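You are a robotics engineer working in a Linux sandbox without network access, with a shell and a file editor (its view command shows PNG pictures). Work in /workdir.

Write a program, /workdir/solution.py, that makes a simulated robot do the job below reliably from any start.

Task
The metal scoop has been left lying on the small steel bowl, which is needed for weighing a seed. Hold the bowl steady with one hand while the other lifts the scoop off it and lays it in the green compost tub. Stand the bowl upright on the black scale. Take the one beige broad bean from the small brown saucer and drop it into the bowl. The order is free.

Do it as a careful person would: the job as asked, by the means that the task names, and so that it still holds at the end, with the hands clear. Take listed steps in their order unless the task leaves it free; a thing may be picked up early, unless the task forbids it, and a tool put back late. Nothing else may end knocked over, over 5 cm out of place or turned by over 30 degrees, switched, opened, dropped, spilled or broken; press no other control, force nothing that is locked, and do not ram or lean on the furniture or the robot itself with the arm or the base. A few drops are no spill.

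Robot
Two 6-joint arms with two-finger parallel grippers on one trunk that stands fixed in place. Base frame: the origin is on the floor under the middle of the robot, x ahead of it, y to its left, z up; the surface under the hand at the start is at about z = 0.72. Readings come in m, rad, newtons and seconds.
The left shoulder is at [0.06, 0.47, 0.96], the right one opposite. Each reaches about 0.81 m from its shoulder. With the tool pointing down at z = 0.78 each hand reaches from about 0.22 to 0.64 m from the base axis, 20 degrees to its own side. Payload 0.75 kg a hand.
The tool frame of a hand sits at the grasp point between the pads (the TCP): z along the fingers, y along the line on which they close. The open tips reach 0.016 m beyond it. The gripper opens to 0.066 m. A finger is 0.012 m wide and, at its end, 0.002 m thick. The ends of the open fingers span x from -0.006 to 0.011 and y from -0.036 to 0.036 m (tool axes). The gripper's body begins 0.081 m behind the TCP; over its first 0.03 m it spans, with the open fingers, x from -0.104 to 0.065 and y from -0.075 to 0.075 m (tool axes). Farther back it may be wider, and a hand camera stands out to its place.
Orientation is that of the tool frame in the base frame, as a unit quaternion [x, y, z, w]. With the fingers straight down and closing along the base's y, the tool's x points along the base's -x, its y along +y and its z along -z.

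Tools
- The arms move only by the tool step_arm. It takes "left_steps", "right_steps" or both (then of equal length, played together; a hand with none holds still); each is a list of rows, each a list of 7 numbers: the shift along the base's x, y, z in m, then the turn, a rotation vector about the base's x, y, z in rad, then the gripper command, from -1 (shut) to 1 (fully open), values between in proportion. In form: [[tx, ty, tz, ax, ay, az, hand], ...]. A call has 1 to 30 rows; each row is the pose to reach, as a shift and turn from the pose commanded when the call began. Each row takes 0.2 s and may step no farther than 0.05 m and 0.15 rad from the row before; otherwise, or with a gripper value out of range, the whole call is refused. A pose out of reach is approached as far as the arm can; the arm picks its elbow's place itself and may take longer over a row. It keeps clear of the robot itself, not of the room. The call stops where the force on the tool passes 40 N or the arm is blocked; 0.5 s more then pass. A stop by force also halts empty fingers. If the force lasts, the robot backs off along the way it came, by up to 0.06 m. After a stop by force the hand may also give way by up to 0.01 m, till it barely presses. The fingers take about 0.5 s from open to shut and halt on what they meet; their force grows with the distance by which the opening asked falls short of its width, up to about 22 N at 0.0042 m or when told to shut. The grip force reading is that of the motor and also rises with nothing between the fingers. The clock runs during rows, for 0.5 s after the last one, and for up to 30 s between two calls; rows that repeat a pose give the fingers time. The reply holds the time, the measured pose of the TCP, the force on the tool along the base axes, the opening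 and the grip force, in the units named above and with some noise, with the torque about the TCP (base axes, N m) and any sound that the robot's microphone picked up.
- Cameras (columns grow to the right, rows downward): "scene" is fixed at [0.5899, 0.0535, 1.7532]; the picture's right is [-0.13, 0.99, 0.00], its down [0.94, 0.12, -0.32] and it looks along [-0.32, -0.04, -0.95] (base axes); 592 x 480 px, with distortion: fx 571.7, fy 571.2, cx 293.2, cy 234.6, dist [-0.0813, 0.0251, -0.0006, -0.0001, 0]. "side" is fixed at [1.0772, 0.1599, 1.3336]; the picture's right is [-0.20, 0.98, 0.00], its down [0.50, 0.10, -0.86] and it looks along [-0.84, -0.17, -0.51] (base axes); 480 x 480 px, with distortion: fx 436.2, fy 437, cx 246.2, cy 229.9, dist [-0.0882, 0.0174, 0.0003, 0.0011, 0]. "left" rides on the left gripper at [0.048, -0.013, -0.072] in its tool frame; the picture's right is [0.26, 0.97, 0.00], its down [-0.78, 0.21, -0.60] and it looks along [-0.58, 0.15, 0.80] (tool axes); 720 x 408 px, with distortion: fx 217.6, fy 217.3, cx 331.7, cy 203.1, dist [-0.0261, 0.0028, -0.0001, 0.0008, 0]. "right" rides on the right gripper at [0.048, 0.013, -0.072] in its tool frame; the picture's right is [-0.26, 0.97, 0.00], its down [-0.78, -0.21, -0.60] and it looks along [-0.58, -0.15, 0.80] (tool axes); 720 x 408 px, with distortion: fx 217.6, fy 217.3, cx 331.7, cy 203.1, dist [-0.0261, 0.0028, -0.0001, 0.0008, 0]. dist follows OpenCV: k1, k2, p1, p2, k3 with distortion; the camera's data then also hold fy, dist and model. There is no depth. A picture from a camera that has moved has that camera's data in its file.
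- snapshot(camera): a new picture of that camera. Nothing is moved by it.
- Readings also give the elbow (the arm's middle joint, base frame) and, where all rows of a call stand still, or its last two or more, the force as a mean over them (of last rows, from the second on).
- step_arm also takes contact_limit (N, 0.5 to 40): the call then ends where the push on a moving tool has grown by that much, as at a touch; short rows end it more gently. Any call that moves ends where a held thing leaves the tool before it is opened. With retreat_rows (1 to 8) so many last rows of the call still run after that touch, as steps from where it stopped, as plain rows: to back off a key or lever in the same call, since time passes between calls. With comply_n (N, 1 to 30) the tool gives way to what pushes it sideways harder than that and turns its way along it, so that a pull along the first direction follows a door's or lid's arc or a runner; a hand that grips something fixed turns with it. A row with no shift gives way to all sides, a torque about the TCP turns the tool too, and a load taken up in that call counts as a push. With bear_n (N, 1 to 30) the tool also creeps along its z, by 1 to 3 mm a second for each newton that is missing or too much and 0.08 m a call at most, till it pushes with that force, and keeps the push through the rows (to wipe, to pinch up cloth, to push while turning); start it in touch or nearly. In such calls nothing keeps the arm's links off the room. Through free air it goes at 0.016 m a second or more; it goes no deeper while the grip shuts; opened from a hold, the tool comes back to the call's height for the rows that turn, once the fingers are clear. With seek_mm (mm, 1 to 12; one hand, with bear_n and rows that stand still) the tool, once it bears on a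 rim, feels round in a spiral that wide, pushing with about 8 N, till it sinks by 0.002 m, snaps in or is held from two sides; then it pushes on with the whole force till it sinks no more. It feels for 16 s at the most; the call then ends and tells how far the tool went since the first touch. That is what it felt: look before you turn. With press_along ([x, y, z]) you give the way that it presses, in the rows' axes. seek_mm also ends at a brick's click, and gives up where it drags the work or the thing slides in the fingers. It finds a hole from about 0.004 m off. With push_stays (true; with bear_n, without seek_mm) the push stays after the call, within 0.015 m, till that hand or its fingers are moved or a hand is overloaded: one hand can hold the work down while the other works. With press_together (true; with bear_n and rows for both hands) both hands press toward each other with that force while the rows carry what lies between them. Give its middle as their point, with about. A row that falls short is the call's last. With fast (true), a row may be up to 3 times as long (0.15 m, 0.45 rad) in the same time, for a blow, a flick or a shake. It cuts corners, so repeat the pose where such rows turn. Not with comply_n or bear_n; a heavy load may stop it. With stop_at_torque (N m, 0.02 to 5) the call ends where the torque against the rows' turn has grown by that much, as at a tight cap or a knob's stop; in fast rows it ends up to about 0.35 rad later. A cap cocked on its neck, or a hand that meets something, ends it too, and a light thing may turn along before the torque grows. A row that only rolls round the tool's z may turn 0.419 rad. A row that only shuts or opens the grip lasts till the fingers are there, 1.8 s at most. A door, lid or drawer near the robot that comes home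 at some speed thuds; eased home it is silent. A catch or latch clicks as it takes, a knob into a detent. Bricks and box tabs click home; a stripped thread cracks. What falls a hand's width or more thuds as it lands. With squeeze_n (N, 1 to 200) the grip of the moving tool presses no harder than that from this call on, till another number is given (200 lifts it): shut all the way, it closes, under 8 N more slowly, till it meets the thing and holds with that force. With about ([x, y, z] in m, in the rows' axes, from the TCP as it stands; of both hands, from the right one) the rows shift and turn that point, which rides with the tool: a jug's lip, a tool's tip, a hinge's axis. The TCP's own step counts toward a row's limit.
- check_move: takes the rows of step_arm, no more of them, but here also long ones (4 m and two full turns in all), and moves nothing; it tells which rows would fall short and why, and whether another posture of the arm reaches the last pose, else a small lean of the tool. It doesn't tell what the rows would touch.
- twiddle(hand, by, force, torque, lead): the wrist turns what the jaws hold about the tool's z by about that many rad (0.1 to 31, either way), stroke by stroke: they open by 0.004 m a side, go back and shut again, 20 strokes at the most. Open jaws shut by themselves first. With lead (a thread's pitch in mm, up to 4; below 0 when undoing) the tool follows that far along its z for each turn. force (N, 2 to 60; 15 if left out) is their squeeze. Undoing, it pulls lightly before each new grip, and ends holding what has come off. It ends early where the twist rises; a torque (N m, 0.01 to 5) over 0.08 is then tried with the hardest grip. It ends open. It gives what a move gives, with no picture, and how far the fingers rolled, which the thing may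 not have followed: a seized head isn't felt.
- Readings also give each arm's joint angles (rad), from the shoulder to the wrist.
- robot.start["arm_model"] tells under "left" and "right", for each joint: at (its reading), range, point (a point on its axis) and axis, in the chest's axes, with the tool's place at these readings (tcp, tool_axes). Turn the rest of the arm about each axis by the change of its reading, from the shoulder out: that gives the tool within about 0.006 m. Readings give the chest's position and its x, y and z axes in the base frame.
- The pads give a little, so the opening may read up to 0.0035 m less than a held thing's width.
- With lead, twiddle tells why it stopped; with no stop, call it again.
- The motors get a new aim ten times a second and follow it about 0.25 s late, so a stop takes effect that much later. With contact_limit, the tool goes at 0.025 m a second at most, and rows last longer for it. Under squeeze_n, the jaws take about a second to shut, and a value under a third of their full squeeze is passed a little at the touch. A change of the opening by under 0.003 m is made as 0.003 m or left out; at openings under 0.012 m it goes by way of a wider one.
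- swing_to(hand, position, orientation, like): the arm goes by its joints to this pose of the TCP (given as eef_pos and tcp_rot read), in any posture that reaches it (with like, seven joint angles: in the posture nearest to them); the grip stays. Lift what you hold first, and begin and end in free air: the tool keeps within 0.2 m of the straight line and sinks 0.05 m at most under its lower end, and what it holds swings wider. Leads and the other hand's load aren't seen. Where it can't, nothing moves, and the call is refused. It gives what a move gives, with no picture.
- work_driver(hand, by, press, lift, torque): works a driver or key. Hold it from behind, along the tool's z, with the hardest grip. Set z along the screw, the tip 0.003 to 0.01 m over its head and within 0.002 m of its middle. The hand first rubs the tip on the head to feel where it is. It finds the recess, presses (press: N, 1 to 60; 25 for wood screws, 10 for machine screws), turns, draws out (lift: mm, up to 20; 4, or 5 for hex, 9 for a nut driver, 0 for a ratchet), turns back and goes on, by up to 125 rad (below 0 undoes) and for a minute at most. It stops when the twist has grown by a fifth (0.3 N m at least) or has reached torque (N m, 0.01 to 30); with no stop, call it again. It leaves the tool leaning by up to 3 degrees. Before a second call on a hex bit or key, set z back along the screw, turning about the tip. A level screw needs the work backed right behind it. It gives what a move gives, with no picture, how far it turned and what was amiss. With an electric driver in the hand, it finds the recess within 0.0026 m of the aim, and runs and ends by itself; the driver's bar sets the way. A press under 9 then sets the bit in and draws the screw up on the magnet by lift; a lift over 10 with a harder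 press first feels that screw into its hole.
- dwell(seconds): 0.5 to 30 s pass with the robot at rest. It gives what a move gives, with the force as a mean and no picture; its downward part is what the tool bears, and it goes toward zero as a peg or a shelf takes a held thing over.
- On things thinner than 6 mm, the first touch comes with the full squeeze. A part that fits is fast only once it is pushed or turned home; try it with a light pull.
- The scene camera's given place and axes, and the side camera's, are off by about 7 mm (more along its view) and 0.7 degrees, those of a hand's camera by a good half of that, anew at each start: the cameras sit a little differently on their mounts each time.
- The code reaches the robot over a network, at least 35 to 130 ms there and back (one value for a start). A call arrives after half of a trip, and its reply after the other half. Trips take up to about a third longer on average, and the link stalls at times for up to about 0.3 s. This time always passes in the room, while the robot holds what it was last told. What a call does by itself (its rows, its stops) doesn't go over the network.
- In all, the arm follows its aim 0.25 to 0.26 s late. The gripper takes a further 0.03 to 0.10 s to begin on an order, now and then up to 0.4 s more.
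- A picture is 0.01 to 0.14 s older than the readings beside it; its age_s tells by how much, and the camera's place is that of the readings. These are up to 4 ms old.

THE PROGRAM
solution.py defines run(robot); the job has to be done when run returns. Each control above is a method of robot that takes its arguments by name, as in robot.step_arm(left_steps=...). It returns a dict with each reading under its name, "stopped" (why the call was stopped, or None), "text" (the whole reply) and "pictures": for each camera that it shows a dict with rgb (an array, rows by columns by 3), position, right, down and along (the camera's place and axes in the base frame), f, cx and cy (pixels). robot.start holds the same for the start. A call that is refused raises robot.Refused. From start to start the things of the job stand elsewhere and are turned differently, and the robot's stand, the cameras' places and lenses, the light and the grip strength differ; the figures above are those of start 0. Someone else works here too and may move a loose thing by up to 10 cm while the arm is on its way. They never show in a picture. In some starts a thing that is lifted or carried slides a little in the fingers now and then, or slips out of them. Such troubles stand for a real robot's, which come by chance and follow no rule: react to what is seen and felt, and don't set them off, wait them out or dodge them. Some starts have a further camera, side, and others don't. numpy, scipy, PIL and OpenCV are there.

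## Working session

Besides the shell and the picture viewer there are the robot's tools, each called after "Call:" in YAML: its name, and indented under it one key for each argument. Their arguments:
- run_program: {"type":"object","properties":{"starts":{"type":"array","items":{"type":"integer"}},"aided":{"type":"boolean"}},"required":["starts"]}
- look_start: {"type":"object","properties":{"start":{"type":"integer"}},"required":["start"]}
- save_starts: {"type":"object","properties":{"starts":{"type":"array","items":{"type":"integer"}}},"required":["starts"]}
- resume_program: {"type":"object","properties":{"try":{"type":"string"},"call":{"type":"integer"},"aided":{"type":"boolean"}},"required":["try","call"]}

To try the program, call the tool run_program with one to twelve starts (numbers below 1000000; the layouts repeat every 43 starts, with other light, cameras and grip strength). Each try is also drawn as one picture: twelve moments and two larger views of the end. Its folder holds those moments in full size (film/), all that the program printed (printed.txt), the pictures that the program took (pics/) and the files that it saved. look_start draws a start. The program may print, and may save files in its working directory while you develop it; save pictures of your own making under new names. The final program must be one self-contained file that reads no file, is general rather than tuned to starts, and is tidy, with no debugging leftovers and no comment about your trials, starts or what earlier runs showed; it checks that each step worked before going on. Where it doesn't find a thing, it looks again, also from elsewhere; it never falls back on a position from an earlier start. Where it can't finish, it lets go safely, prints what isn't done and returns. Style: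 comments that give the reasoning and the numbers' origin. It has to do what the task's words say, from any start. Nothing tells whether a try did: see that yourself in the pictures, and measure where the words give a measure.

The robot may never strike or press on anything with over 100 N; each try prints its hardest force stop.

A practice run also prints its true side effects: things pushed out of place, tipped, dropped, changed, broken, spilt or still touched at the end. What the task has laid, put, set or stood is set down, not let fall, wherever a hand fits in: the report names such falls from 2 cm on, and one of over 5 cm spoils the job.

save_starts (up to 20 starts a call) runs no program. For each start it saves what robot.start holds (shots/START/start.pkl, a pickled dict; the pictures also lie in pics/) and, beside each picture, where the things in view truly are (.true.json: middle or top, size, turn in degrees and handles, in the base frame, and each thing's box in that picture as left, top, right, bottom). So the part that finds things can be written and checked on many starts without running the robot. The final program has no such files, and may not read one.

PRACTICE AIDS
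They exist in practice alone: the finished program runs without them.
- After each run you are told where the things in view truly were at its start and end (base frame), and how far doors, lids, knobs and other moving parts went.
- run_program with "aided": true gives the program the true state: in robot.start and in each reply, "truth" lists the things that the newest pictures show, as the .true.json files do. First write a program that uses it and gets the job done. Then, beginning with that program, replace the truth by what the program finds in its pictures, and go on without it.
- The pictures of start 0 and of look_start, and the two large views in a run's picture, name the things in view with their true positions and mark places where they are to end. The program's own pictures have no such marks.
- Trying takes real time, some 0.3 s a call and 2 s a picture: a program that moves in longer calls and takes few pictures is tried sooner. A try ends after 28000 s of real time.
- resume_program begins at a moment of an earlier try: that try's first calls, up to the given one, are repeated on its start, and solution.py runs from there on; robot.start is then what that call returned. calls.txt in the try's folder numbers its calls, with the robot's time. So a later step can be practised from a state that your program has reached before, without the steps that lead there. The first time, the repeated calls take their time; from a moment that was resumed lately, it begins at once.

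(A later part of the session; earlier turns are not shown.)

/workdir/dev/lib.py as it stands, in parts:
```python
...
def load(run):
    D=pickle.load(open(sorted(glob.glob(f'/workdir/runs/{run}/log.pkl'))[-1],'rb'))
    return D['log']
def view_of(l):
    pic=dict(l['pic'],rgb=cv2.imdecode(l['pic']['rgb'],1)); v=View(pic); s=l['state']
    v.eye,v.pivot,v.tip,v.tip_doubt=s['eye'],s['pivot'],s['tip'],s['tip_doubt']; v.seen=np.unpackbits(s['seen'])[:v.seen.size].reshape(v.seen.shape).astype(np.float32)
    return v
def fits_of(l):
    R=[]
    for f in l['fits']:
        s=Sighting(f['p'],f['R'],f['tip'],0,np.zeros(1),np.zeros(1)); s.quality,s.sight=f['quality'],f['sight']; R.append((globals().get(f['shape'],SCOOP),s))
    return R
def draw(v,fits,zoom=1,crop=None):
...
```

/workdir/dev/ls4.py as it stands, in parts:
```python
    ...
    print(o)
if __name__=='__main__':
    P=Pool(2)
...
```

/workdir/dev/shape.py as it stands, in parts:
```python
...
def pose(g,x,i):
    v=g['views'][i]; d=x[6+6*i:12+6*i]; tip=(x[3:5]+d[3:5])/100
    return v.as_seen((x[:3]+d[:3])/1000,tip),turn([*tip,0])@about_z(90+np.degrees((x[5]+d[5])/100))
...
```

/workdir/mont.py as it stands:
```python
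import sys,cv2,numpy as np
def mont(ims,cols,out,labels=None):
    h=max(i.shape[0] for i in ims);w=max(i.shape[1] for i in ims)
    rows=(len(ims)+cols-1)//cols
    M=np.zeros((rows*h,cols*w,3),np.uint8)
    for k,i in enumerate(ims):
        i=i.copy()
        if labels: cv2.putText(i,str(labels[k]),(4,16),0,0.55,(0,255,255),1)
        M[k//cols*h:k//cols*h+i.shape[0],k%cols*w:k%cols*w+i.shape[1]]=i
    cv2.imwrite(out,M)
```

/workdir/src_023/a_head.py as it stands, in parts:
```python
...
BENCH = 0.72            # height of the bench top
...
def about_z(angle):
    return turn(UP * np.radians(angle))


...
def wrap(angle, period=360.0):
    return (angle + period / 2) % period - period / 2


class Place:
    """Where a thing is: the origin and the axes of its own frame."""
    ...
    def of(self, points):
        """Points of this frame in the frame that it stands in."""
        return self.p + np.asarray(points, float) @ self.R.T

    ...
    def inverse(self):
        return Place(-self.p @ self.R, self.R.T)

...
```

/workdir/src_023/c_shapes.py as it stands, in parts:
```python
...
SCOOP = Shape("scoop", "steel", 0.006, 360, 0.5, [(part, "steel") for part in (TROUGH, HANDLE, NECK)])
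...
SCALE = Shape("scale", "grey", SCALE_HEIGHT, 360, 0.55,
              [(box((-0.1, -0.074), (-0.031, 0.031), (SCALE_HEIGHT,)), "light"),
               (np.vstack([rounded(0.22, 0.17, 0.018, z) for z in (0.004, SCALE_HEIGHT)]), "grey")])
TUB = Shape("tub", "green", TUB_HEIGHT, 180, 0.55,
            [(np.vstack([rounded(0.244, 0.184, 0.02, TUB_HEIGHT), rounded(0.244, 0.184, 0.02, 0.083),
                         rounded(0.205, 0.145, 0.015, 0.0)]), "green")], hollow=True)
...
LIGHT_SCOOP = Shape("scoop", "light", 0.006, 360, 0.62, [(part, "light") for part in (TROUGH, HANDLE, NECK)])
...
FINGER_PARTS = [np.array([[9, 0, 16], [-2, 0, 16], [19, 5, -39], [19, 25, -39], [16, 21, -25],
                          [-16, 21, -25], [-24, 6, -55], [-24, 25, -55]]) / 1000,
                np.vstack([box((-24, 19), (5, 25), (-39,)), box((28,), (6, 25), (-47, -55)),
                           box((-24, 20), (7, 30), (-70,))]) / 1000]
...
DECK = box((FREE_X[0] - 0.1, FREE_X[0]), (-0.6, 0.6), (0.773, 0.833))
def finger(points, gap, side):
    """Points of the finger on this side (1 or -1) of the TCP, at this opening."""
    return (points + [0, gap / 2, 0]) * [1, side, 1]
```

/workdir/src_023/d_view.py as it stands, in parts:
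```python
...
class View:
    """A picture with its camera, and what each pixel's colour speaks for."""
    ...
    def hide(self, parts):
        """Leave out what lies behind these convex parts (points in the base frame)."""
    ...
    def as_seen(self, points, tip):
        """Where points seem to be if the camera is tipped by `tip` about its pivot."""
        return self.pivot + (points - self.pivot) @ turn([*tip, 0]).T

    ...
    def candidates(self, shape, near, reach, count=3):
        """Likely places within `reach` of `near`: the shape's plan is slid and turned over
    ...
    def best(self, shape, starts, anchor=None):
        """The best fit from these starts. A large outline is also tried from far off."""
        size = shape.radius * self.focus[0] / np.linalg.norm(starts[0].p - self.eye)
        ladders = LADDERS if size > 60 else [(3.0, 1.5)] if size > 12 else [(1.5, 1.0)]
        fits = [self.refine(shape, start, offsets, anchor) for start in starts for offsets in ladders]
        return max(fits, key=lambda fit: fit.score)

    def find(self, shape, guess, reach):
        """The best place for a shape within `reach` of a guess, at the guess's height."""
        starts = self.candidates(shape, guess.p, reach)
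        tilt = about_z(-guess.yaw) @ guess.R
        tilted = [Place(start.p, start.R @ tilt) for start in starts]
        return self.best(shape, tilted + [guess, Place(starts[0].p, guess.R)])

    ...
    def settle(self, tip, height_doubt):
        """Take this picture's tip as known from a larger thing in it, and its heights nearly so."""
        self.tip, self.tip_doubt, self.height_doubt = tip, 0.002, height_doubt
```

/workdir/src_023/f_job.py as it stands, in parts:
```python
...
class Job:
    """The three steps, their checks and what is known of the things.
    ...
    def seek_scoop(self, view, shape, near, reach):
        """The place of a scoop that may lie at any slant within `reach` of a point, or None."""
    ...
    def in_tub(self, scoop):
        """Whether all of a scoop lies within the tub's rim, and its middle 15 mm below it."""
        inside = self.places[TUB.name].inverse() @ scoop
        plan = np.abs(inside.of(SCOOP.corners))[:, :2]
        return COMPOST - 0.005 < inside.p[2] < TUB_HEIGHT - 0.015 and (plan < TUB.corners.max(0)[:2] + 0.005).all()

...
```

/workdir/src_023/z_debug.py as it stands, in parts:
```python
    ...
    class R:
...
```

```bash
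cd /workdir && cp final.py solution.py && ls runs | tail -2 && grep -n "" runs/030_start2003/out.txt | grep -n -i -A60 "LIGHT_SCOOP" | cut -d: -f2- | cut -c1-230 | head -90
```

```text
030_start2003
030_start41
103:     LIGHT_SCOOP [325.4 320.4 753. ] yaw 84 tip [-2.9 -0.2] q 0.80 s 1.00 off [-4.6  0.4 24. ] trueyaw -101.0
  r t=139 to [388.6 -32.4 809.4] err [-0.8  1.8 -4.7] deg [-0.1  0.5 -0. ] way [ 1 -1 -1  1  1 -1] q [0.95, 0.62, 1.61, -0.14, 0.45, -0.44] Fz -10.6 gap 2.0
 [35] look right shift [-5.7  2.8  4.1] cq 0.72
     BOWL [439.3 -37.8 760.4] yaw 85 tip [5.4 1.3] q 0.72 s 0.64 off [  1.3 -10.8   6.4] trueyaw -90.0
 [36] bowllift right shift [-5.7  2.8  4.1] cq 0.72
     gap 2.0 | dish [438. -27. 779.] y-90 t2 | scoop [330. 320. 761.] y-101 t6 | bean [ 330. -150.  727.] y-90 t0 | thought [438.3 -33.5 758.7] y85 pitch -0
  r t=141 to [387.8 -30.6 814.7] err [ 0.2  0.  -0.2] deg [-0.1 -0.1 -0. ] way [ 1 -1 -1  1  1 -1] q [0.95, 0.6, 1.61, -0.14, 0.47, -0.45] Fz -11.3 gap 2.0
  r t=144 to [ 369.7 -164.5  814.5] err [-1.9 -0.4  1.7] deg [0.2 0.7 0.4] way [-1 -1  1  1 -1 -1] q [0.76, 0.33, 2.12, 0.15, 0.24, -0.88] Fz -8.7 gap 2.0
 [37] midway bowl right shift [-5.7  2.8  4.1] cq 0.72
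     gap 2.0 | dish [ 414. -157.  788.] y-88 t1 | scoop [330. 320. 761.] y-101 t6 | bean [ 330. -150.  727.] y-90 t0 | thought [ 417.8 -167.4  769.7] y85 pitch -0
  r t=147 to [ 369.7 -266.3  817.9] err [3.8 3.4 3.1] deg [ 1.1 -2.   0.9] way [-1 -1  1 -1  1  1] q [0.69, 0.2, 2.29, -0.66, 0.33, 0.51] Fz -8.5 gap 2.0
 [38] look right shift [-5.7  2.8  4.1] cq 0.72
     SCALE [ 384.3 -333.7  717.2] yaw 83 tip [5.2 1.6] q 0.76 s 0.18 off [-40.7 -33.7  -2.8] trueyaw -90.0
  r t=150 to [ 353.4 -276.4  805. ] err [0.8 0.7 0.8] deg [ 0.4 -0.2 -0.2] way [ 1  1  1 -1 -1  1] q [0.7, 0.21, 2.35, -0.71, 0.31, 0.59] Fz 4.8 gap 2.0
 [39] look right shift [-5.7  2.8  4.1] cq 0.72
     BOWL [ 387.8 -314.9  760.7] yaw 42 tip [5.2 1.6] q 0.64 s 0.63 off [-11.2 -10.9  -1.3] trueyaw -131.0
 [40] look right shift [-5.7  2.8  4.1] cq 0.72
     SCALE [ 415.6 -314.6  717.5] yaw -6 tip [5.5 1.8] q 0.75 s 0.33 off [ -9.4 -14.6  -2.5] trueyaw -90.0
TROUBLE the scale is not where it was
 [41] look scene
     dish [ 399. -304.  785.] y-131 t1 | scoop [330. 320. 761.] y-101 t6 | scale [ 425. -300.  729.] y-90 t0 | tub [347. 321. 765.] y114 t0 | saucer [ 330. -150.  730.] y-90 t0 | bean [ 330. -150.  727.] y-90 t0
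 [42] look right shift [-5.7  2.8  4.1] cq 0.72
     BOWL [ 387.9 -315.1  761. ] yaw 42 tip [5.5 1.8] q 0.63 s 0.63 off [-11.1 -11.1  -1. ] trueyaw -131.0
 [43] bowllift right shift [-5.7  2.8  4.1] cq 0.72
     gap 2.0 | dish [ 399. -304.  785.] y-131 t1 | scoop [330. 320. 761.] y-101 t6 | bean [ 330. -150.  727.] y-90 t0 | thought [ 386.4 -310.6  756.4] y42 pitch 0
  r t=157 to [ 354.2 -275.7  817.6] err [-0.5  1.2 -0.2] deg [-0.   0.5 -0.1] way [ 1 -1 -1  1  1 -1] q [0.7, 0.17, 2.34, -0.6, 0.35, 0.48] Fz -12.6 gap 2.0
  r t=159 to [ 367.3 -312.2  817.5] err [-0.4  0.5  1.6] deg [0.2 0.3 0.2] way [-1 -1  1  1 -1 -1] q [0.56, 0.14, 2.38, -0.53, 0.31, 0.28] Fz -10.1 gap 2.0
 [44] look right shift [-5.7  2.8  4.1] cq 0.72
     SCALE [ 422.9 -310.8  718.7] yaw -6 tip [5.  2.6] q 0.82 s 0.37 off [ -2.1 -10.8  -1.3] trueyaw -90.0
  r t=162 to [ 407.4 -273.   806.2] err [-0.4 -1.7 -2.7] deg [-0.1 -0.2 -0.4] way [ 1  1 -1  1  1 -1] q [0.6, 0.31, 2.17, -0.52, 0.36, 0.3] Fz 3.8 gap 2.0
 [45] look right shift [-5.7  2.8  4.1] cq 0.72
     BOWL [ 441.1 -315.7  755.2] yaw 42 tip [5.  2.6] q 0.65 s 0.66 off [ -9.9 -10.7   1.2] trueyaw -132.0
 [46] look right shift [-5.7  2.8  4.1] cq 0.72
     SCALE [ 420.8 -308.   718. ] yaw -7 tip [5.3 2.6] q 0.85 s 0.14 off [-4.2 -8.  -2. ] trueyaw -90.0
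  r t=165 to [ 404.6 -269.5  794.7] err [-0.6  0.2 -0.1] deg [-0.1 -0.  -0. ] way [ 1  1  1 -1 -1  1] q [0.61, 0.34, 2.18, -0.53, 0.34, 0.33] Fz 4.9 gap 2.0
 [47] overpan right shift [-5.7  2.8  4.1] cq 0.72
     gap 2.0 | dish [ 447. -299.  768.] y-132 t1 | scoop [330. 320. 761.] y-101 t6 | bean [ 330. -150.  727.] y-90 t0 | thought [ 435.7 -305.2  740.9] y42 pitch -0
    feel 2:-0.2/6N 4:-0.2/6N 6:-0.6/4N 8:0.7/9N 10:1.9/12N 12:3.7/15N
 [48] onscale right shift [-5.7  2.8  4.1] cq 0.72
     gap 2.0 | dish [ 449. -298.  762.] y-131 t1 | scoop [330. 320. 761.] y-101 t6 | bean [ 330. -150.  727.] y-90 t0 | thought [ 437.8 -304.3  732.9] y42 pitch 0
 [49] stood right shift [-5.7  2.8  4.1] cq 0.72
     gap 18.0 | dish [ 449. -298.  761.] y-132 t0 | scoop [330. 320. 761.] y-101 t6 | bean [ 330. -150.  727.] y-90 t0
  r t=176 to [ 390.6 -271.6  820.8] err [ 1.  -0.4  1.1] deg [-0.1 -0.  -0.3] way [ 1 -1  1  1  1 -1] q [0.63, 0.24, 2.21, -0.47, 0.41, 0.28] Fz -10.8 gap 18.0
  r t=178 to [ 391.6 -272.   890. ] err [ 3.2 -1.5  0.9] deg [-0.6 -0.2 -0.5] way [ 1 -1 -1  1  1 -1] q [0.63, 0.07, 2.13, -0.33, 0.64, 0.12] Fz -11.4 gap 18.0
  r t=182 to [ 370.8 -308.  1020. ] err [ 3.1 -3.3 -0.2] deg [-1.9 -1.3 -2.2] way [-1 -1 -1  1  1  1] q [0.49, -0.02, 1.73, -0.04, 1.43, 0.53] Fz -9.1 gap 65.6
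 [50] look right shift [-5.7  2.8  4. ] cq 0.72
     SCALE [ 424.8 -284.9  715.4] yaw -2 tip [5.6 2.7] q 0.84 s 0.72 off [-0.2 15.1 -4.6] trueyaw -90.0
     BOWL_ON_SCALE [ 447.  -286.2  738.1] yaw 0 tip [5.6 2.7] q 0.66 s 0.92 off [-2.  11.8  0.1] trueyaw -132.0
  r t=186 to [ 290. -350. 1050.] err [ 1.2 -0.5 -0.7] deg [-0.5  0.3 -0.2] way [-1 -1  1  1  1 -1] q [0.48, -0.32, 1.94, -0.0, 1.53, 0.48] Fz 2.2 gap 65.6
 [51] look scene
     SAUCER [ 334.4 -142.6  718.3] yaw -0 tip [0. 0.] q 0.68 s 1.00 off [ 4.4  7.4 -1.7] trueyaw -90.0
  r t=189 to [ 284.4 -142.6 1020. ] err [-2.3 -0.2 -2.3] deg [-0.  -0.3 -0.2] way [ 1  1 -1  1  1  1] q [0.98, 0.13, 1.55, -0.0, 1.46, 0.98] Fz -6.2 gap 65.6
 [52] look right shift [-5.6  2.8  3.8] cq 0.73
     SAUCER [ 313.  -144.1  715.1] yaw -0 tip [5.7 3.6] q 0.76 s 1.00 off [-17.    5.9  -4.9] trueyaw -90.0
  r t=195 to [ 313.  -144.1  835.1] err [-1.8 -4.3 -0.9] deg [-0.6  1.8  0.5] way [-1  1  1  1 -1 -1] q [0.84, 0.39, 1.84, 0.16, 0.92, -0.83] Fz 5.3 gap 65.6
 [53] look right shift [-5.5  2.9  3.5] cq 0.71
     SAUCER [ 326.5 -148.   722.3] yaw -0 tip [6.2 2.5] q 0.76 s 1.00 off [-3.5  2.   2.3] trueyaw -90.0
     BEAN [ 327.9 -147.2  726.6] yaw 82 tip [6.2 2.5] q 0.64 s 1.00 off [-2.1  2.8  2.6] trueyaw -90.0
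   miss [0 0 0]
 [54] to bean right shift [-5.5  2.9  3.5] cq 0.71
     gap 65.6 | dish [ 449. -298.  761.] y-132 t0 | scoop [330. 320. 761.] y-101 t6 | bean [ 330. -150.  727.] y-90 t0
```

```bash
cd /workdir && cat > dev/w1.py <<'E'
exec(open('/workdir/dev/lib.py').read())
from multiprocessing import Pool
runs=[os.path.basename(os.path.dirname(p)) for p in sorted(glob.glob('/workdir/runs/0[123]*/log.pkl')) if int(os.path.basename(os.path.dirname(p))[:3])>=14]
def job(run):
    L=load(run); last=None; out=[]
    for i,l in enumerate(L):
        for sh,f in fits_of(l):
            if sh is not SCALE or l['cam']!='right': continue
            if last is not None and l['read']['right_finger_gap']<0.006:
                v=view_of(l); hint=Place([*last.p[:2],BENCH],last.R)
                near=v.best(SCALE,[hint],hint); other=v.best(SCALE,v.candidates(SCALE,hint.p,0.13,2))
                out.append(f"{run} [{i}] last {last.p[:2]*1000} y{last.yaw:.0f} | near {(near.p-last.p)[:2]*1000} y{near.yaw:.0f} sc {near.score:.3f} q {near.quality:.2f} s {near.sight:.2f} | other {(other.p-last.p)[:2]*1000} y{other.yaw:.0f} sc {other.score:.3f} q {other.quality:.2f} s {other.sight:.2f}"+(' <<<' if other.score>near.score+.03 else ''))
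            if f.quality>SCALE.sure and abs(wrap(f.yaw))<30: last=f
    return out
with Pool(6) as P:
    for o in P.imap(job,runs):
        for s in o: print(s)
E
nproc; OMP_NUM_THREADS=1 OPENBLAS_NUM_THREADS=1 timeout 560 python dev/w1.py > /tmp/w1.txt; wc -l /tmp/w1.txt; cut -c1-200 /tmp/w1.txt | tail -150
```

```text
2
118 /tmp/w1.txt
014_start14 [34] last [ 364.7 -280.3] y-1 | near [  6.1 -33.6] y-5 sc 0.433 q 0.78 s 0.39 | other [  6.5 -36.4] y-5 sc 0.490 q 0.79 s 0.38 <<<
014_start14 [36] last [ 371.  -316.8] y-5 | near [0.1 5.3] y-5 sc 0.408 q 0.82 s 0.20 | other [0.5 6.6] y-5 sc 0.408 q 0.82 s 0.20
014_start5 [36] last [ 424.5 -291.4] y-2 | near [-1.8 -4.2] y-2 sc 0.505 q 0.80 s 0.41 | other [-1.8 -4.7] y-2 sc 0.506 q 0.80 s 0.41
014_start5 [38] last [ 422.3 -295.4] y-2 | near [-1.4  0.8] y-2 sc 0.390 q 0.77 s 0.18 | other [-2.6 -1.1] y178 sc 0.400 q 0.78 s 0.20
015_start11 [36] last [ 378.  -249.4] y1 | near [-2.5 -0.7] y1 sc 0.427 q 0.82 s 0.25 | other [-83.1  12.5] y-10 sc 0.324 q 0.42 s 0.20
015_start11 [38] last [ 375.3 -251. ] y0 | near [ 2.5 -1.3] y0 sc 0.378 q 0.81 s 0.15 | other [-63.2 -27.6] y90 sc 0.373 q 0.72 s 0.17
015_start13 [38] last [ 424.3 -304.2] y-0 | near [4.  5.5] y0 sc 0.450 q 0.81 s 0.29 | other [4.3 5.7] y0 sc 0.453 q 0.81 s 0.29
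015_start13 [40] last [ 428.3 -298.7] y-0 | near [ 2.  -1.2] y-1 sc 0.372 q 0.82 s 0.13 | other [10.9 -1.3] y-1 sc 0.371 q 0.80 s 0.13
015_start15 [35] last [ 429.  -191.2] y2 | near [-12.4   3. ] y2 sc 0.406 q 0.84 s 0.21 | other [-70.8   4.1] y-179 sc 0.382 q 0.68 s 0.21
015_start15 [37] last [ 416.5 -188.3] y2 | near [ 7.6 -0.7] y2 sc 0.381 q 0.82 s 0.15 | other [-22.3  -3.3] y2 sc 0.377 q 0.81 s 0.14
015_start16 [36] last [ 439.5 -274.4] y3 | near [-10.7  33.4] y5 sc 0.418 q 0.82 s 0.33 | other [-10.1  36.1] y6 sc 0.479 q 0.84 s 0.33 <<<
015_start16 [38] last [ 429.3 -237.8] y6 | near [ 5.2 -4.6] y5 sc 0.371 q 0.78 s 0.14 | other [-35.  -33.8] y95 sc 0.364 q 0.68 s 0.16
015_start17 [35] last [ 421.7 -196.2] y-0 | near [ 4.6 -5.5] y-1 sc 0.443 q 0.82 s 0.27 | other [ 4.9 -6.4] y-1 sc 0.445 q 0.82 s 0.27
015_start17 [37] last [ 426.4 -201.9] y-1 | near [2.4 0.5] y-2 sc 0.371 q 0.82 s 0.13 | other [-25.5 -22.7] y88 sc 0.371 q 0.75 s 0.15
015_start4 [38] last [ 426.8 -289.9] y-3 | near [-5.1 -8.1] y-2 sc 0.444 q 0.83 s 0.27 | other [-5.1 -8.4] y-2 sc 0.448 q 0.83 s 0.27
015_start4 [40] last [ 421.8 -298.1] y-2 | near [-1.8  1.4] y-3 sc 0.384 q 0.81 s 0.16 | other [2.3 0.4] y177 sc 0.396 q 0.81 s 0.18
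015_start6 [37] last [ 425.  -305.2] y3 | near [4.9 3.3] y2 sc 0.486 q 0.81 s 0.36 | other [5.4 3.1] y2 sc 0.486 q 0.81 s 0.36
015_start6 [39] last [ 429.7 -302.5] y2 | near [ 0.4 -2.3] y1 sc 0.389 q 0.80 s 0.17 | other [ 0.4 -1.8] y2 sc 0.390 q 0.80 s 0.17
015_start8 [35] last [ 381.9 -316.1] y-1 | near [-4.8 25. ] y1 sc 0.436 q 0.80 s 0.32 | other [-6.3 29.4] y-179 sc 0.408 q 0.76 s 0.23
015_start8 [37] last [ 377.  -291.4] y1 | near [5.5 0.6] y1 sc 0.381 q 0.82 s 0.15 | other [ 9.4 -1.4] y1 sc 0.382 q 0.79 s 0.16
016_start18 [35] last [ 385.7 -200.3] y1 | near [-2.8 -4.6] y1 sc 0.412 q 0.82 s 0.21 | other [-2.9 -4.3] y1 sc 0.413 q 0.82 s 0.21
016_start18 [37] last [ 382.9 -205.2] y0 | near [ 4.6 -0.5] y-0 sc 0.352 q 0.73 s 0.11 | other [15.2 -2.4] y-0 sc 0.353 q 0.70 s 0.12
016_start19 [36] last [ 425.4 -192.3] y1 | near [-7.8 -3.2] y1 sc 0.425 q 0.82 s 0.24 | other [-58.1   6.8] y171 sc 0.327 q 0.43 s 0.19
016_start19 [38] last [ 418. -195.] y1 | near [ 5.4 -0.5] y1 sc 0.383 q 0.81 s 0.15 | other [6.6 0.3] y-179 sc 0.397 q 0.81 s 0.18
016_start22 [39] last [ 375.6 -307.3] y3 | near [8.8 5.6] y2 sc 0.475 q 0.79 s 0.36 | other [8.6 5.6] y2 sc 0.480 q 0.79 s 0.36
016_start22 [41] last [ 383.7 -302.2] y2 | near [4.1 0.6] y2 sc 0.388 q 0.81 s 0.17 | other [-46.6 -26.7] y92 sc 0.373 q 0.67 s 0.19
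016_start23 [37] last [ 422.4 -293.4] y-1 | near [  4.  -15.8] y-3 sc 0.452 q 0.82 s 0.31 | other [  3.7 -16.4] y-3 sc 0.465 q 0.82 s 0.31
016_start23 [39] last [ 426.3 -309.4] y-3 | near [-0.4  1.3] y-3 sc 0.397 q 0.85 s 0.17 | other [-1.9  1.2] y177 sc 0.412 q 0.85 s 0.19
016_start24 [35] last [ 426.6 -252.9] y3 | near [0.6 7.2] y3 sc 0.462 q 0.85 s 0.31 | other [0.6 8.9] y3 sc 0.464 q 0.85 s 0.31
016_start24 [37] last [ 427.6 -244.3] y3 | near [ 3.6 -2.2] y2 sc 0.387 q 0.83 s 0.16 | other [-57.4 -30.7] y92 sc 0.374 q 0.67 s 0.19
016_start26 [35] last [ 429.2 -217.8] y-2 | near [ 2.7 19.4] y-1 sc 0.497 q 0.80 s 0.42 | other [ 2.8 20.2] y-1 sc 0.513 q 0.81 s 0.40
016_start26 [37] last [ 432.  -198.5] y-1 | near [0.2 0.1] y-1 sc 0.395 q 0.86 s 0.16 | other [-0.1 -0. ] y178 sc 0.403 q 0.85 s 0.17
016_start27 [35] last [ 336.4 -257.5] y-1 | near [-21.2  26.4] y1 sc 0.330 q 0.83 s 0.14 | other [-21.5  28.8] y2 sc 0.387 q 0.85 s 0.15 <<<
016_start27 [37] last [ 314.6 -229. ] y2 | near [4.9 0. ] y2 sc 0.370 q 0.84 s 0.12 | other [2.5 0.2] y2 sc 0.371 q 0.84 s 0.12
016_start28 [41] last [ 367.1 -281.7] y1 | near [  2.5 -22.4] y-2 sc 0.350 q 0.72 s 0.19 | other [  0.4 -26.5] y177 sc 0.386 q 0.74 s 0.20 <<<
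016_start28 [43] last [ 370.4 -303.4] y-2 | near [0.5 2.4] y-2 sc 0.372 q 0.79 s 0.15 | other [1.6 2.2] y178 sc 0.385 q 0.80 s 0.17
016_start30 [35] last [ 376.7 -262.1] y-0 | near [ 3.9 13.2] y-0 sc 0.493 q 0.78 s 0.40 | other [ 4.  13.8] y-0 sc 0.500 q 0.78 s 0.40
016_start30 [37] last [ 380.8 -249. ] y-0 | near [-0.6  0.2] y-1 sc 0.385 q 0.81 s 0.16 | other [-0.4  0.3] y179 sc 0.400 q 0.81 s 0.18
017_start10 [48] last [ 424.7 -307.7] y2 | near [7.5 8.9] y3 sc 0.558 q 0.81 s 0.50 | other [ 7.4 10.3] y3 sc 0.554 q 0.80 s 0.50
017_start10 [50] last [ 432.  -299.3] y3 | near [ 2.9 -0.9] y2 sc 0.402 q 0.85 s 0.18 | other [ 7.9 -0.1] y-178 sc 0.414 q 0.83 s 0.20
017_start12 [35] last [ 327.5 -244.5] y1 | near [-5.4  5.7] y1 sc 0.369 q 0.71 s 0.17 | other [21.7  5.9] y-180 sc 0.384 q 0.74 s 0.18
017_start12 [37] last [ 327.5 -244.5] y1 | near [-1.   7.3] y2 sc 0.375 q 0.78 s 0.15 | other [-47.1 -19.5] y91 sc 0.370 q 0.72 s 0.15
017_start20 [36] last [ 336.8 -248.5] y1 | near [-6.  14.7] y2 sc 0.472 q 0.80 s 0.36 | other [-6.5 15.7] y2 sc 0.482 q 0.79 s 0.36
017_start20 [38] last [ 330.9 -234. ] y2 | near [5.5 0.3] y2 sc 0.386 q 0.83 s 0.16 | other [5.  0.6] y2 sc 0.387 q 0.83 s 0.16
017_start4 [57] last [ 427.2 -288. ] y-3 | near [ -1.9 -12. ] y-3 sc 0.413 q 0.82 s 0.23 | other [ -0.6 -12.1] y-3 sc 0.419 q 0.82 s 0.23
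017_start4 [59] last [ 425.5 -300. ] y-3 | near [ 2.3 -1.5] y-3 sc 0.379 q 0.83 s 0.15 | other [-63.3 -24.7] y87 sc 0.371 q 0.65 s 0.20
017_start7 [56] last [ 374.8 -255.4] y-0 | near [ 0.5 10.8] y1 sc 0.474 q 0.80 s 0.35 | other [ 0.6 11.4] y0 sc 0.481 q 0.81 s 0.35
017_start7 [58] last [ 375.2 -244.9] y0 | near [ 5.2 -0.3] y0 sc 0.391 q 0.81 s 0.17 | other [2.6 0.7] y-180 sc 0.402 q 0.81 s 0.19
017_start8 [52] last [ 382.5 -316.2] y-1 | near [-5.8 23.4] y1 sc 0.415 q 0.82 s 0.26 | other [-58.5  33. ] y-9 sc 0.323 q 0.43 s 0.16
017_start8 [54] last [ 376.9 -293.2] y1 | near [6.9 1.4] y1 sc 0.383 q 0.80 s 0.16 | other [ 8.6 -0.7] y-179 sc 0.398 q 0.81 s 0.18
017_start9 [36] last [ 370.5 -292.4] y1 | near [  8.2 -17.9] y-1 sc 0.467 q 0.78 s 0.38 | other [  8.3 -18.5] y-1 sc 0.484 q 0.78 s 0.38
017_start9 [38] last [ 378.8 -310.9] y-1 | near [0.3 0.8] y-1 sc 0.402 q 0.80 s 0.19 | other [0.7 2.4] y179 sc 0.422 q 0.83 s 0.22
019_start10 [54] last [ 426.1 -315.4] y2 | near [ 6.7 17.5] y3 sc 0.537 q 0.81 s 0.48 | other [ 6.8 17.4] y3 sc 0.551 q 0.80 s 0.49
019_start10 [56] last [ 432.7 -297.5] y3 | near [ 1.9 -1.3] y3 sc 0.397 q 0.84 s 0.17 | other [ 7.9 -1.7] y-178 sc 0.412 q 0.83 s 0.20
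019_start12 [35] last [ 327.3 -243.7] y1 | near [-13.1   5. ] y1 sc 0.395 q 0.81 s 0.20 | other [-13.5   5.4] y1 sc 0.403 q 0.81 s 0.20
019_start12 [37] last [ 314.3 -238.5] y1 | near [5.1 0.2] y2 sc 0.378 q 0.81 s 0.15 | other [-55.6 -28. ] y91 sc 0.367 q 0.68 s 0.17
019_start5 [37] last [ 423.7 -289.6] y-2 | near [-1.9 -4.8] y-1 sc 0.465 q 0.81 s 0.32 | other [-2.1 -4.7] y-1 sc 0.465 q 0.81 s 0.32
019_start5 [39] last [ 421.7 -294.2] y-1 | near [ 2.4 -1.5] y-1 sc 0.384 q 0.76 s 0.18 | other [-0.5 -1.8] y177 sc 0.398 q 0.78 s 0.20
019_start9 [36] last [ 370.2 -291.7] y1 | near [  8.1 -18.9] y-1 sc 0.455 q 0.78 s 0.36 | other [  7.9 -19. ] y-1 sc 0.476 q 0.78 s 0.36
019_start9 [38] last [ 378.2 -309.9] y-1 | near [-0.6 -0.6] y-2 sc 0.409 q 0.84 s 0.20 | other [-1.5  0.5] y178 sc 0.422 q 0.83 s 0.22
020_start9 [35] last [ 371.5 -291. ] y1 | near [  7.2 -17.5] y-1 sc 0.440 q 0.79 s 0.31 | other [  7.2 -19.5] y-2 sc 0.465 q 0.80 s 0.32
020_start9 [37] last [ 378.7 -309.5] y-1 | near [0.  0.6] y-1 sc 0.400 q 0.82 s 0.18 | other [1.6 2.5] y179 sc 0.416 q 0.82 s 0.22
021_start46 [36] last [ 374.5 -189. ] y-1 | near [-3.9 -2.3] y-1 sc 0.478 q 0.75 s 0.39 | other [-4.4 -1.9] y-0 sc 0.478 q 0.74 s 0.39
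021_start46 [38] last [ 370.7 -191.4] y-1 | near [ 0.9 -1.6] y-1 sc 0.411 q 0.81 s 0.21 | other [-74.3  10.7] y167 sc 0.316 q 0.40 s 0.17
021_start46 [67] last [ 372.9 -197.5] y-1 | near [1.2 7.9] y-1 sc 0.475 q 0.78 s 0.36 | other [0.8 7.9] y-1 sc 0.478 q 0.78 s 0.36
021_start46 [69] last [ 373.9 -190. ] y-1 | near [ 1.5 -0.8] y-0 sc 0.384 q 0.83 s 0.15 | other [-1.2 -2.1] y179 sc 0.390 q 0.83 s 0.16
021_start53 [37] last [ 426.1 -312.7] y2 | near [ 9.6 17. ] y2 sc 0.495 q 0.70 s 0.52 | other [ 9.9 18.4] y2 sc 0.518 q 0.71 s 0.52
021_start53 [39] last [ 435.5 -294.8] y3 | near [ 0.5 -2.3] y3 sc 0.428 q 0.83 s 0.23 | other [-0.2 -2.4] y-178 sc 0.400 q 0.80 s 0.18
021_start53 [68] last [ 426.9 -303.6] y2 | near [5.6 8.1] y4 sc 0.531 q 0.77 s 0.50 | other [5.5 8. ] y3 sc 0.534 q 0.77 s 0.50
021_start53 [70] last [ 432.4 -295.9] y3 | near [-1.2 -3. ] y2 sc 0.383 q 0.79 s 0.17 | other [ 3.9 -3.2] y-177 sc 0.392 q 0.82 s 0.17
021_start57 [37] last [ 361.7 -282.9] y-1 | near [ 12.1 -38.2] y-5 sc 0.398 q 0.72 s 0.40 | other [ 11.6 -40.3] y-6 sc 0.474 q 0.72 s 0.40 <<<
021_start57 [39] last [ 373.2 -323.1] y-6 | near [-0.2  4.4] y-6 sc 0.453 q 0.77 s 0.32 | other [-0.2  4.6] y-6 sc 0.454 q 0.77 s 0.32
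021_start57 [69] last [ 369.9 -302.1] y-2 | near [-0. -7.] y-5 sc 0.497 q 0.74 s 0.47 | other [-0.4 -8.1] y-5 sc 0.507 q 0.74 s 0.47
021_start57 [71] last [ 369.8 -309. ] y-5 | near [-2.7  0.6] y-5 sc 0.431 q 0.81 s 0.26 | other [-3.   1.3] y-5 sc 0.431 q 0.81 s 0.26
022_start100 [20] last [ 360.8 -283.9] y-1 | near [ 14.1 -33.5] y-5 sc 0.363 q 0.76 s 0.27 | other [ 13.2 -37. ] y-6 sc 0.436 q 0.79 s 0.27 <<<
022_start100 [22] last [ 373.7 -321.4] y-6 | near [0.1 5.2] y-6 sc 0.400 q 0.84 s 0.18 | other [-47.6  18.6] y165 sc 0.324 q 0.44 s 0.19
022_start106 [24] last [ 333.7 -247.4] y1 | near [-3.3 10.8] y2 sc 0.433 q 0.79 s 0.28 | other [-3.4 12.3] y2 sc 0.438 q 0.79 s 0.27
022_start106 [26] last [ 330.5 -236.4] y2 | near [ 5.1 -1.9] y2 sc 0.376 q 0.82 s 0.14 | other [-12.2 -25. ] y92 sc 0.378 q 0.76 s 0.16
022_start109 [22] last [ 419.6 -294.3] y-2 | near [  6.6 -13.7] y-3 sc 0.413 q 0.77 s 0.26 | other [  7.4 -15.5] y-3 sc 0.422 q 0.78 s 0.25
022_start109 [24] last [ 426.  -309.1] y-3 | near [2.6 0.6] y-4 sc 0.374 q 0.84 s 0.13 | other [-1.4  1.9] y175 sc 0.385 q 0.84 s 0.15
022_start110 [23] last [ 425.8 -253.4] y3 | near [-0.   8.8] y3 sc 0.442 q 0.83 s 0.27 | other [-5.   5.9] y-179 sc 0.412 q 0.79 s 0.22
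022_start110 [25] last [ 426. -245.] y3 | near [ 3.2 -1.4] y2 sc 0.377 q 0.81 s 0.14 | other [-38.2 -27.3] y92 sc 0.369 q 0.71 s 0.16
022_start113 [20] last [ 337.7 -254.8] y-1 | near [-21.   23.2] y2 sc 0.384 q 0.77 s 0.26 | other [-19.7  29.2] y4 sc 0.434 q 0.81 s 0.26 <<<
022_start113 [22] last [ 316.5 -228.9] y3 | near [6.9 0.2] y3 sc 0.387 q 0.82 s 0.16 | other [9.4 0.6] y-177 sc 0.400 q 0.82 s 0.18
022_start86 [21] last [ 419.5 -233.7] y1 | near [  4.5 -18.9] y-1 sc 0.411 q 0.80 s 0.26 | other [  2.  -24.2] y-2 sc 0.434 q 0.81 s 0.25
022_start86 [23] last [ 423.9 -253.1] y-1 | near [0.1 0.7] y-2 sc 0.384 q 0.82 s 0.16 | other [0.8 1.1] y178 sc 0.402 q 0.82 s 0.19
022_start87 [24] last [ 424.7 -187.6] y4 | near [-5.1 -6.9] y4 sc 0.405 q 0.83 s 0.21 | other [-79.4  -0.1] y173 sc 0.318 q 0.38 s 0.22
022_start87 [26] last [ 419.  -193.4] y3 | near [ 2.8 -0.8] y3 sc 0.384 q 0.83 s 0.15 | other [-22.2 -26.8] y93 sc 0.376 q 0.72 s 0.17
022_start92 [20] last [ 426.4 -307.2] y4 | near [4.4 5.4] y3 sc 0.426 q 0.83 s 0.24 | other [4.9 7. ] y3 sc 0.427 q 0.82 s 0.25
022_start92 [22] last [ 430.9 -301.6] y3 | near [ 1.5 -3.3] y2 sc 0.363 q 0.80 s 0.12 | other [-10.  -29.6] y92 sc 0.366 q 0.69 s 0.15
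022_start97 [20] last [ 375.  -249.7] y1 | near [-0.3 -0.5] y1 sc 0.418 q 0.81 s 0.23 | other [-80.8  11.8] y-11 sc 0.325 q 0.44 s 0.18
022_start97 [22] last [ 374.9 -250. ] y1 | near [ 2.  -0.4] y0 sc 0.376 q 0.82 s 0.14 | other [-5.4 -0.1] y-180 sc 0.384 q 0.81 s 0.16
022_start98 [20] last [ 324.8 -242.8] y2 | near [-9.2  6. ] y2 sc 0.413 q 0.84 s 0.21 | other [-9.4  7. ] y2 sc 0.415 q 0.83 s 0.21
022_start98 [22] last [ 315.7 -237.5] y2 | near [ 2.4 -1.1] y2 sc 0.385 q 0.82 s 0.15 | other [-59.2 -29.9] y92 sc 0.386 q 0.74 s 0.19
022_start99 [21] last [ 424.2 -300.2] y-2 | near [2.2 2.2] y-1 sc 0.429 q 0.77 s 0.27 | other [3.6 3.1] y-1 sc 0.434 q 0.78 s 0.27
022_start99 [23] last [ 425.9 -298.2] y-1 | near [0.8 0.8] y-1 sc 0.362 q 0.75 s 0.13 | other [-6.9  0.5] y179 sc 0.370 q 0.75 s 0.14
023_start132 [22] last [ 376.3 -194.1] y-1 | near [-3.5  1.2] y-1 sc 0.459 q 0.79 s 0.32 | other [-3.6  2.3] y-1 sc 0.459 q 0.79 s 0.32
023_start132 [24] last [ 373.  -192.1] y-0 | near [2.9 0.3] y-0 sc 0.392 q 0.80 s 0.18 | other [2.3 0.2] y180 sc 0.408 q 0.80 s 0.20
023_start133 [22] last [ 424.7 -292. ] y-3 | near [-2.6 -5.1] y-2 sc 0.433 q 0.81 s 0.25 | other [-2.4 -5.3] y-2 sc 0.434 q 0.80 s 0.26
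023_start133 [24] last [ 422. -297.] y-2 | near [ 2.2 -1. ] y-3 sc 0.383 q 0.82 s 0.15 | other [ 1.9 -0.3] y-3 sc 0.384 q 0.82 s 0.15
023_start134 [20] last [ 424.6 -291.6] y-3 | near [-2.5 -2.1] y-2 sc 0.474 q 0.77 s 0.36 | other [-3.  -3.6] y-2 sc 0.473 q 0.77 s 0.36
023_start134 [22] last [ 421.7 -297.3] y-2 | near [-1.2 -0.2] y-3 sc 0.410 q 0.84 s 0.20 | other [0.1 0.3] y178 sc 0.421 q 0.85 s 0.21
023_start136 [21] last [ 378.  -254.5] y-1 | near [-2.8 10.3] y0 sc 0.468 q 0.79 s 0.34 | other [-26.8  -3.8] y91 sc 0.369 q 0.53 s 0.34
023_start136 [23] last [ 375.2 -244.7] y-0 | near [ 1.5 -1.6] y0 sc 0.391 q 0.79 s 0.18 | other [2.5 0.8] y-180 sc 0.405 q 0.78 s 0.21
023_start137 [20] last [ 377.  -315.6] y-1 | near [ 0.1 25.9] y0 sc 0.442 q 0.78 s 0.35 | other [ 0.8 28.7] y1 sc 0.475 q 0.78 s 0.36 <<<
023_start137 [22] last [ 377.7 -286.8] y1 | near [ 3.9 -2.2] y1 sc 0.384 q 0.83 s 0.15 | other [-13.2 -30. ] y91 sc 0.377 q 0.74 s 0.16
023_start138 [22] last [ 373.1 -294.8] y1 | near [  6.1 -13.3] y-1 sc 0.440 q 0.78 s 0.31 | other [  5.6 -15.5] y-1 sc 0.452 q 0.78 s 0.31
023_start138 [24] last [ 379.2 -308.1] y-1 | near [0.3 0.7] y-1 sc 0.387 q 0.82 s 0.16 | other [0.9 0.8] y179 sc 0.402 q 0.83 s 0.19
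023_start88 [20] last [ 385.6 -265.1] y1 | near [-9.9 27.4] y3 sc 0.416 q 0.80 s 0.29 | other [-12.6  30.5] y-177 sc 0.411 q 0.81 s 0.21
023_start88 [22] last [ 375.5 -237.6] y2 | near [ 4.4 -0.1] y2 sc 0.381 q 0.83 s 0.15 | other [ -1.3 -21.5] y94 sc 0.393 q 0.74 s 0.21
023_start98 [20] last [ 328.7 -243.1] y2 | near [-12.3   5.5] y2 sc 0.404 q 0.81 s 0.21 | other [-12.8   5.6] y2 sc 0.412 q 0.82 s 0.21
023_start98 [22] last [ 316.3 -237.4] y2 | near [ 4.2 -0. ] y3 sc 0.387 q 0.83 s 0.16 | other [-57.8 -28.9] y92 sc 0.379 q 0.69 s 0.20
030_start2003 [38] last [ 417.5 -269.6] y-3 | near [-12.1 -14.1] y-1 sc 0.273 q 0.23 s 0.17 | other [-33.5 -64.7] y83 sc 0.389 q 0.76 s 0.18 <<<
030_start2003 [40] last [ 417.5 -269.6] y-3 | near [  3.7 -16.6] y-4 sc 0.300 q 0.35 s 0.41 | other [ -1.4 -44.7] y-6 sc 0.453 q 0.75 s 0.33 <<<
030_start2003 [44] last [ 415.6 -314.6] y-6 | near [7.3 2. ] y-7 sc 0.500 q 0.82 s 0.38 | other [-14.1  27.6] y-91 sc 0.311 q 0.36 s 0.29
030_start2003 [46] last [ 422.9 -310.8] y-6 | near [-2.   2.5] y-7 sc 0.381 q 0.85 s 0.14 | other [-4.5  4.2] y173 sc 0.393 q 0.84 s 0.16
030_start41 [36] last [ 377.1 -256.1] y0 | near [2.5 1.5] y-0 sc 0.473 q 0.81 s 0.33 | other [2.3 1.6] y-0 sc 0.472 q 0.81 s 0.33
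030_start41 [38] last [ 379.7 -254.4] y-1 | near [ 1.5 -0.4] y-1 sc 0.391 q 0.80 s 0.18 | other [1.7 0.4] y179 sc 0.402 q 0.82 s 0.19
```

```bash
cd /workdir && cat > dev/w2.py <<'E'
exec(open('/workdir/dev/lib.py').read())
import json
from PIL import Image
def replay(run,ref,name,side):
    L=[l for l in load(ref) if l['cam']==side]; l=L[0]; v0=View(dict(l['pic'],rgb=np.zeros((4,4,3))))
    pose0=Place(*l['pose']); cam=pose0.inverse()@Place(v0.eye,v0.axes.T)
    pic=json.load(open(f'/workdir/runs/{run}/pics/{name}.json')); pic['rgb']=np.array(Image.open(f'/workdir/runs/{run}/pics/{name}.png').convert('RGB'))
    v=View(pic); pose=Place(v.eye,v.axes.T)@cam.inverse(); v.eye=v.eye+pose.R@L[-1]['shift']
    v.pivot,v.tip,v.tip_doubt=pose.p,L[-1]['state']['tip'],0.06
    v.hide([pose.of(finger(p,0.0655,s)) for p in FINGER_PARTS for s in (1,-1)]+[v.as_seen(DECK,v.tip)])
    return v
if __name__=='__main__':
    J=Job.__new__(Job); ims=[]
    for name in ('103_left','118_left'):
        v=replay('025_start41','030_start41',name,'left')
        tub=v.find(TUB,Place([.377,.252,BENCH],about_z(96-90)),.18); J.places={'tub':tub}
        print('tub',tub.p*1000,tub.yaw,tub.quality,np.degrees(tub.tip))
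        v.settle(tub.tip,.006); sure=LIGHT_SCOOP.sure; LIGHT_SCOOP.sure=0
        s=J.seek_scoop(v,LIGHT_SCOOP,tub.p,.08); LIGHT_SCOOP.sure=sure
        ins=tub.inverse()@s
        print('scoop',ins.p*1000,ins.yaw,s.quality,s.sight,(np.abs(ins.of(SCOOP.corners))[:,:2].max(0)-TUB.corners.max(0)[:2])*1000,J.in_tub(s), np.degrees(np.arcsin(s.R[2])))
        ims.append(draw(v,[(TUB,tub),(LIGHT_SCOOP,s)],2,(640,480)))
    cv2.imwrite('/tmp/v.png',np.hstack(ims))
E
python dev/w2.py; grep -h -B2 "LIGHT_SCOOP" runs/02[0-3]*/out.txt runs/030*/out.txt | grep -E "LIGHT|TUB" | cut -c1-110 | paste - - | awk '{$1=$1};1' | cut -c1-210
```

```text
tub [363.1 257.1 722.3] 94.29792324367287 0.76925343 [-2.5  1.5]
TUB [356.6 251.5 724.2] yaw 107 tip [0. 0.] q 0.63 s 0.90 off [-1.4 -1.5 4.2] trueyaw -74.0 LIGHT_SCOOP [347.3 249.2 753.4] yaw 80 tip [ 2.1 -3.8] q 0.86 s 1.00 off [-1.7 -2.8 34.4] trueyaw -107.0
TUB [351.3 383.9 720.6] yaw 99 tip [-0. 0.] q 0.52 s 1.00 off [-9.7 -0.1 0.6] trueyaw 102.0 LIGHT_SCOOP [355.9 379. 749.1] yaw 70 tip [ 2.6 -1.6] q 0.82 s 1.00 off [-3.1 -3. 23.1] trueyaw -109.0
TUB [333. 321.2 725.9] yaw 84 tip [ 0. -0.] q 0.68 s 0.81 off [-3. 6.2 5.9] trueyaw -96.0 LIGHT_SCOOP [337.2 310.8 757.8] yaw 53 tip [ 0.9 -3.8] q 0.81 s 1.00 off [-1.8 -7.2 31.8] trueyaw -127.0
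TUB [297.2 232.7 724.9] yaw 89 tip [0. 0.] q 0.66 s 0.65 off [-2.8 8.7 4.9] trueyaw -91.0 LIGHT_SCOOP [308.3 231. 754.2] yaw 56 tip [ 1.5 -3.8] q 0.79 s 1.00 off [ 4.3 -0. 30.2] trueyaw -124.0
TUB [308.4 228. 723.6] yaw 89 tip [ 0. -0.] q 0.60 s 0.73 LIGHT_SCOOP [308.7 229.1 753.7] yaw 58 tip [ 1.6 -4. ] q 0.77 s 1.00
TUB [267. 300. 722.3] yaw 170 tip [-0. -0.] q 0.54 s 0.66 LIGHT_SCOOP [279.7 321.4 757.2] yaw 138 tip [-1.3 0.2] q 0.81 s 0.94
TUB [394. 236.2 726.2] yaw 73 tip [0. 0.] q 0.62 s 0.90 LIGHT_SCOOP [368.8 258.7 762.5] yaw 45 tip [-3.9 2.6] q 0.78 s 1.00
TUB [396.9 350.9 722.3] yaw 102 tip [0. 0.] q 0.73 s 0.74 LIGHT_SCOOP [383.6 353. 765.2] yaw 61 tip [-0.1 -2.1] q 0.79 s 1.00
TUB [302. 326.7 724. ] yaw 88 tip [-0. 0.] q 0.43 s 0.70 LIGHT_SCOOP [295.2 331.4 754.4] yaw 54 tip [ 0.8 -3.6] q 0.79 s 1.00
TUB [348.1 285.5 727. ] yaw -176 tip [0. 0.] q 0.60 s 0.74 LIGHT_SCOOP [351.9 276.9 760.6] yaw 29 tip [-0.8 0.4] q 0.79 s 1.00
TUB [409. 351.6 726.9] yaw 178 tip [ 0. -0.] q 0.55 s 1.00 LIGHT_SCOOP [408.2 342.8 765.3] yaw 19 tip [-1.8 -1. ] q 0.75 s 1.00
TUB [347.7 245.8 724. ] yaw 105 tip [-0. -0.] q 0.53 s 0.99 LIGHT_SCOOP [351.7 234.8 760.2] yaw 72 tip [ 0.5 -1.1] q 0.78 s 1.00
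TUB [315.5 399.2 722.4] yaw 101 tip [0. 0.] q 0.57 s 0.69 LIGHT_SCOOP [316. 399.4 750.4] yaw 66 tip [ 0.4 -3. ] q 0.84 s 1.00
TUB [299.2 304.2 723.6] yaw 86 tip [0. 0.] q 0.58 s 0.65 LIGHT_SCOOP [293.4 291.7 750.5] yaw 47 tip [-3.8 -5. ] q 0.75 s 1.00
TUB [359.8 272.8 724.3] yaw 178 tip [-0. -0.] q 0.71 s 0.72 LIGHT_SCOOP [364.1 277. 759.4] yaw 24 tip [ 0.6 -1.2] q 0.73 s 1.00
TUB [365.5 389.2 722.9] yaw 102 tip [ 0. -0.] q 0.55 s 1.00 LIGHT_SCOOP [347.8 383.8 761.7] yaw 69 tip [ 2.5 -2.5] q 0.82 s 1.00
TUB [356.1 302.1 727.6] yaw 1 tip [0. 0.] q 0.56 s 1.00 LIGHT_SCOOP [351. 289. 759.5] yaw 21 tip [-2.5 -0.4] q 0.80 s 1.00
TUB [332.9 316.1 723.5] yaw 86 tip [-0. 0.] q 0.58 s 1.00 LIGHT_SCOOP [327.9 327.1 752.8] yaw 50 tip [-0.1 -2.7] q 0.77 s 1.00
TUB [387.8 279.8 712.6] yaw 86 tip [ 0. -0.] q 0.51 s 0.70 LIGHT_SCOOP [380.2 260.4 741.3] yaw 49 tip [-0.3 -3.4] q 0.73 s 1.00
TUB [339.5 240. 725.5] yaw 153 tip [-0. -0.] q 0.57 s 0.87 LIGHT_SCOOP [352.7 234.2 755. ] yaw 123 tip [ 1.4 -2.3] q 0.81 s 1.00
TUB [349. 266.4 719.1] yaw 108 tip [0.1 0. ] q 0.55 s 1.00 LIGHT_SCOOP [360.1 263. 747.4] yaw 79 tip [ 3.2 -3. ] q 0.75 s 1.00
TUB [336. 281.9 726.2] yaw -157 tip [-0. 0.] q 0.68 s 0.53 LIGHT_SCOOP [340.4 289.7 762.1] yaw 49 tip [-1.5 0.2] q 0.80 s 1.00
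TUB [298.8 304.4 723. ] yaw 86 tip [0. 0.] q 0.58 s 0.65 LIGHT_SCOOP [291. 286.8 752.8] yaw 48 tip [-3.2 -5.2] q 0.75 s 1.00
TUB [346.5 318.5 724. ] yaw 116 tip [-0. -0.] q 0.58 s 1.00 off [-0.5 -2.5 4. ] trueyaw 114.0 LIGHT_SCOOP [325.4 320.4 753. ] yaw 84 tip [-2.9 -0.2] q 0.80 s 1.00 off [-4.6 0.4 24. ] trueyaw -101.0
TUB [372.2 262.1 722. ] yaw 95 tip [ 0. -0.] q 0.59 s 1.00 off [-2.8 11.1 2. ] trueyaw 95.0 LIGHT_SCOOP [348.2 250.8 743.2] yaw 62 tip [-2.2 1.5] q 0.81 s 1.00 off [-7.8 0.8 18.2] trueyaw -119.0Traceback (most recent call last):
  File "/workdir/dev/w2.py", line 19, in <module>
    s=J.seek_scoop(v,LIGHT_SCOOP,tub.p,.08); LIGHT_SCOOP.sure=sure
  File "f_job", line 232, in seek_scoop
NameError: name 'FOUND' is not defined
```

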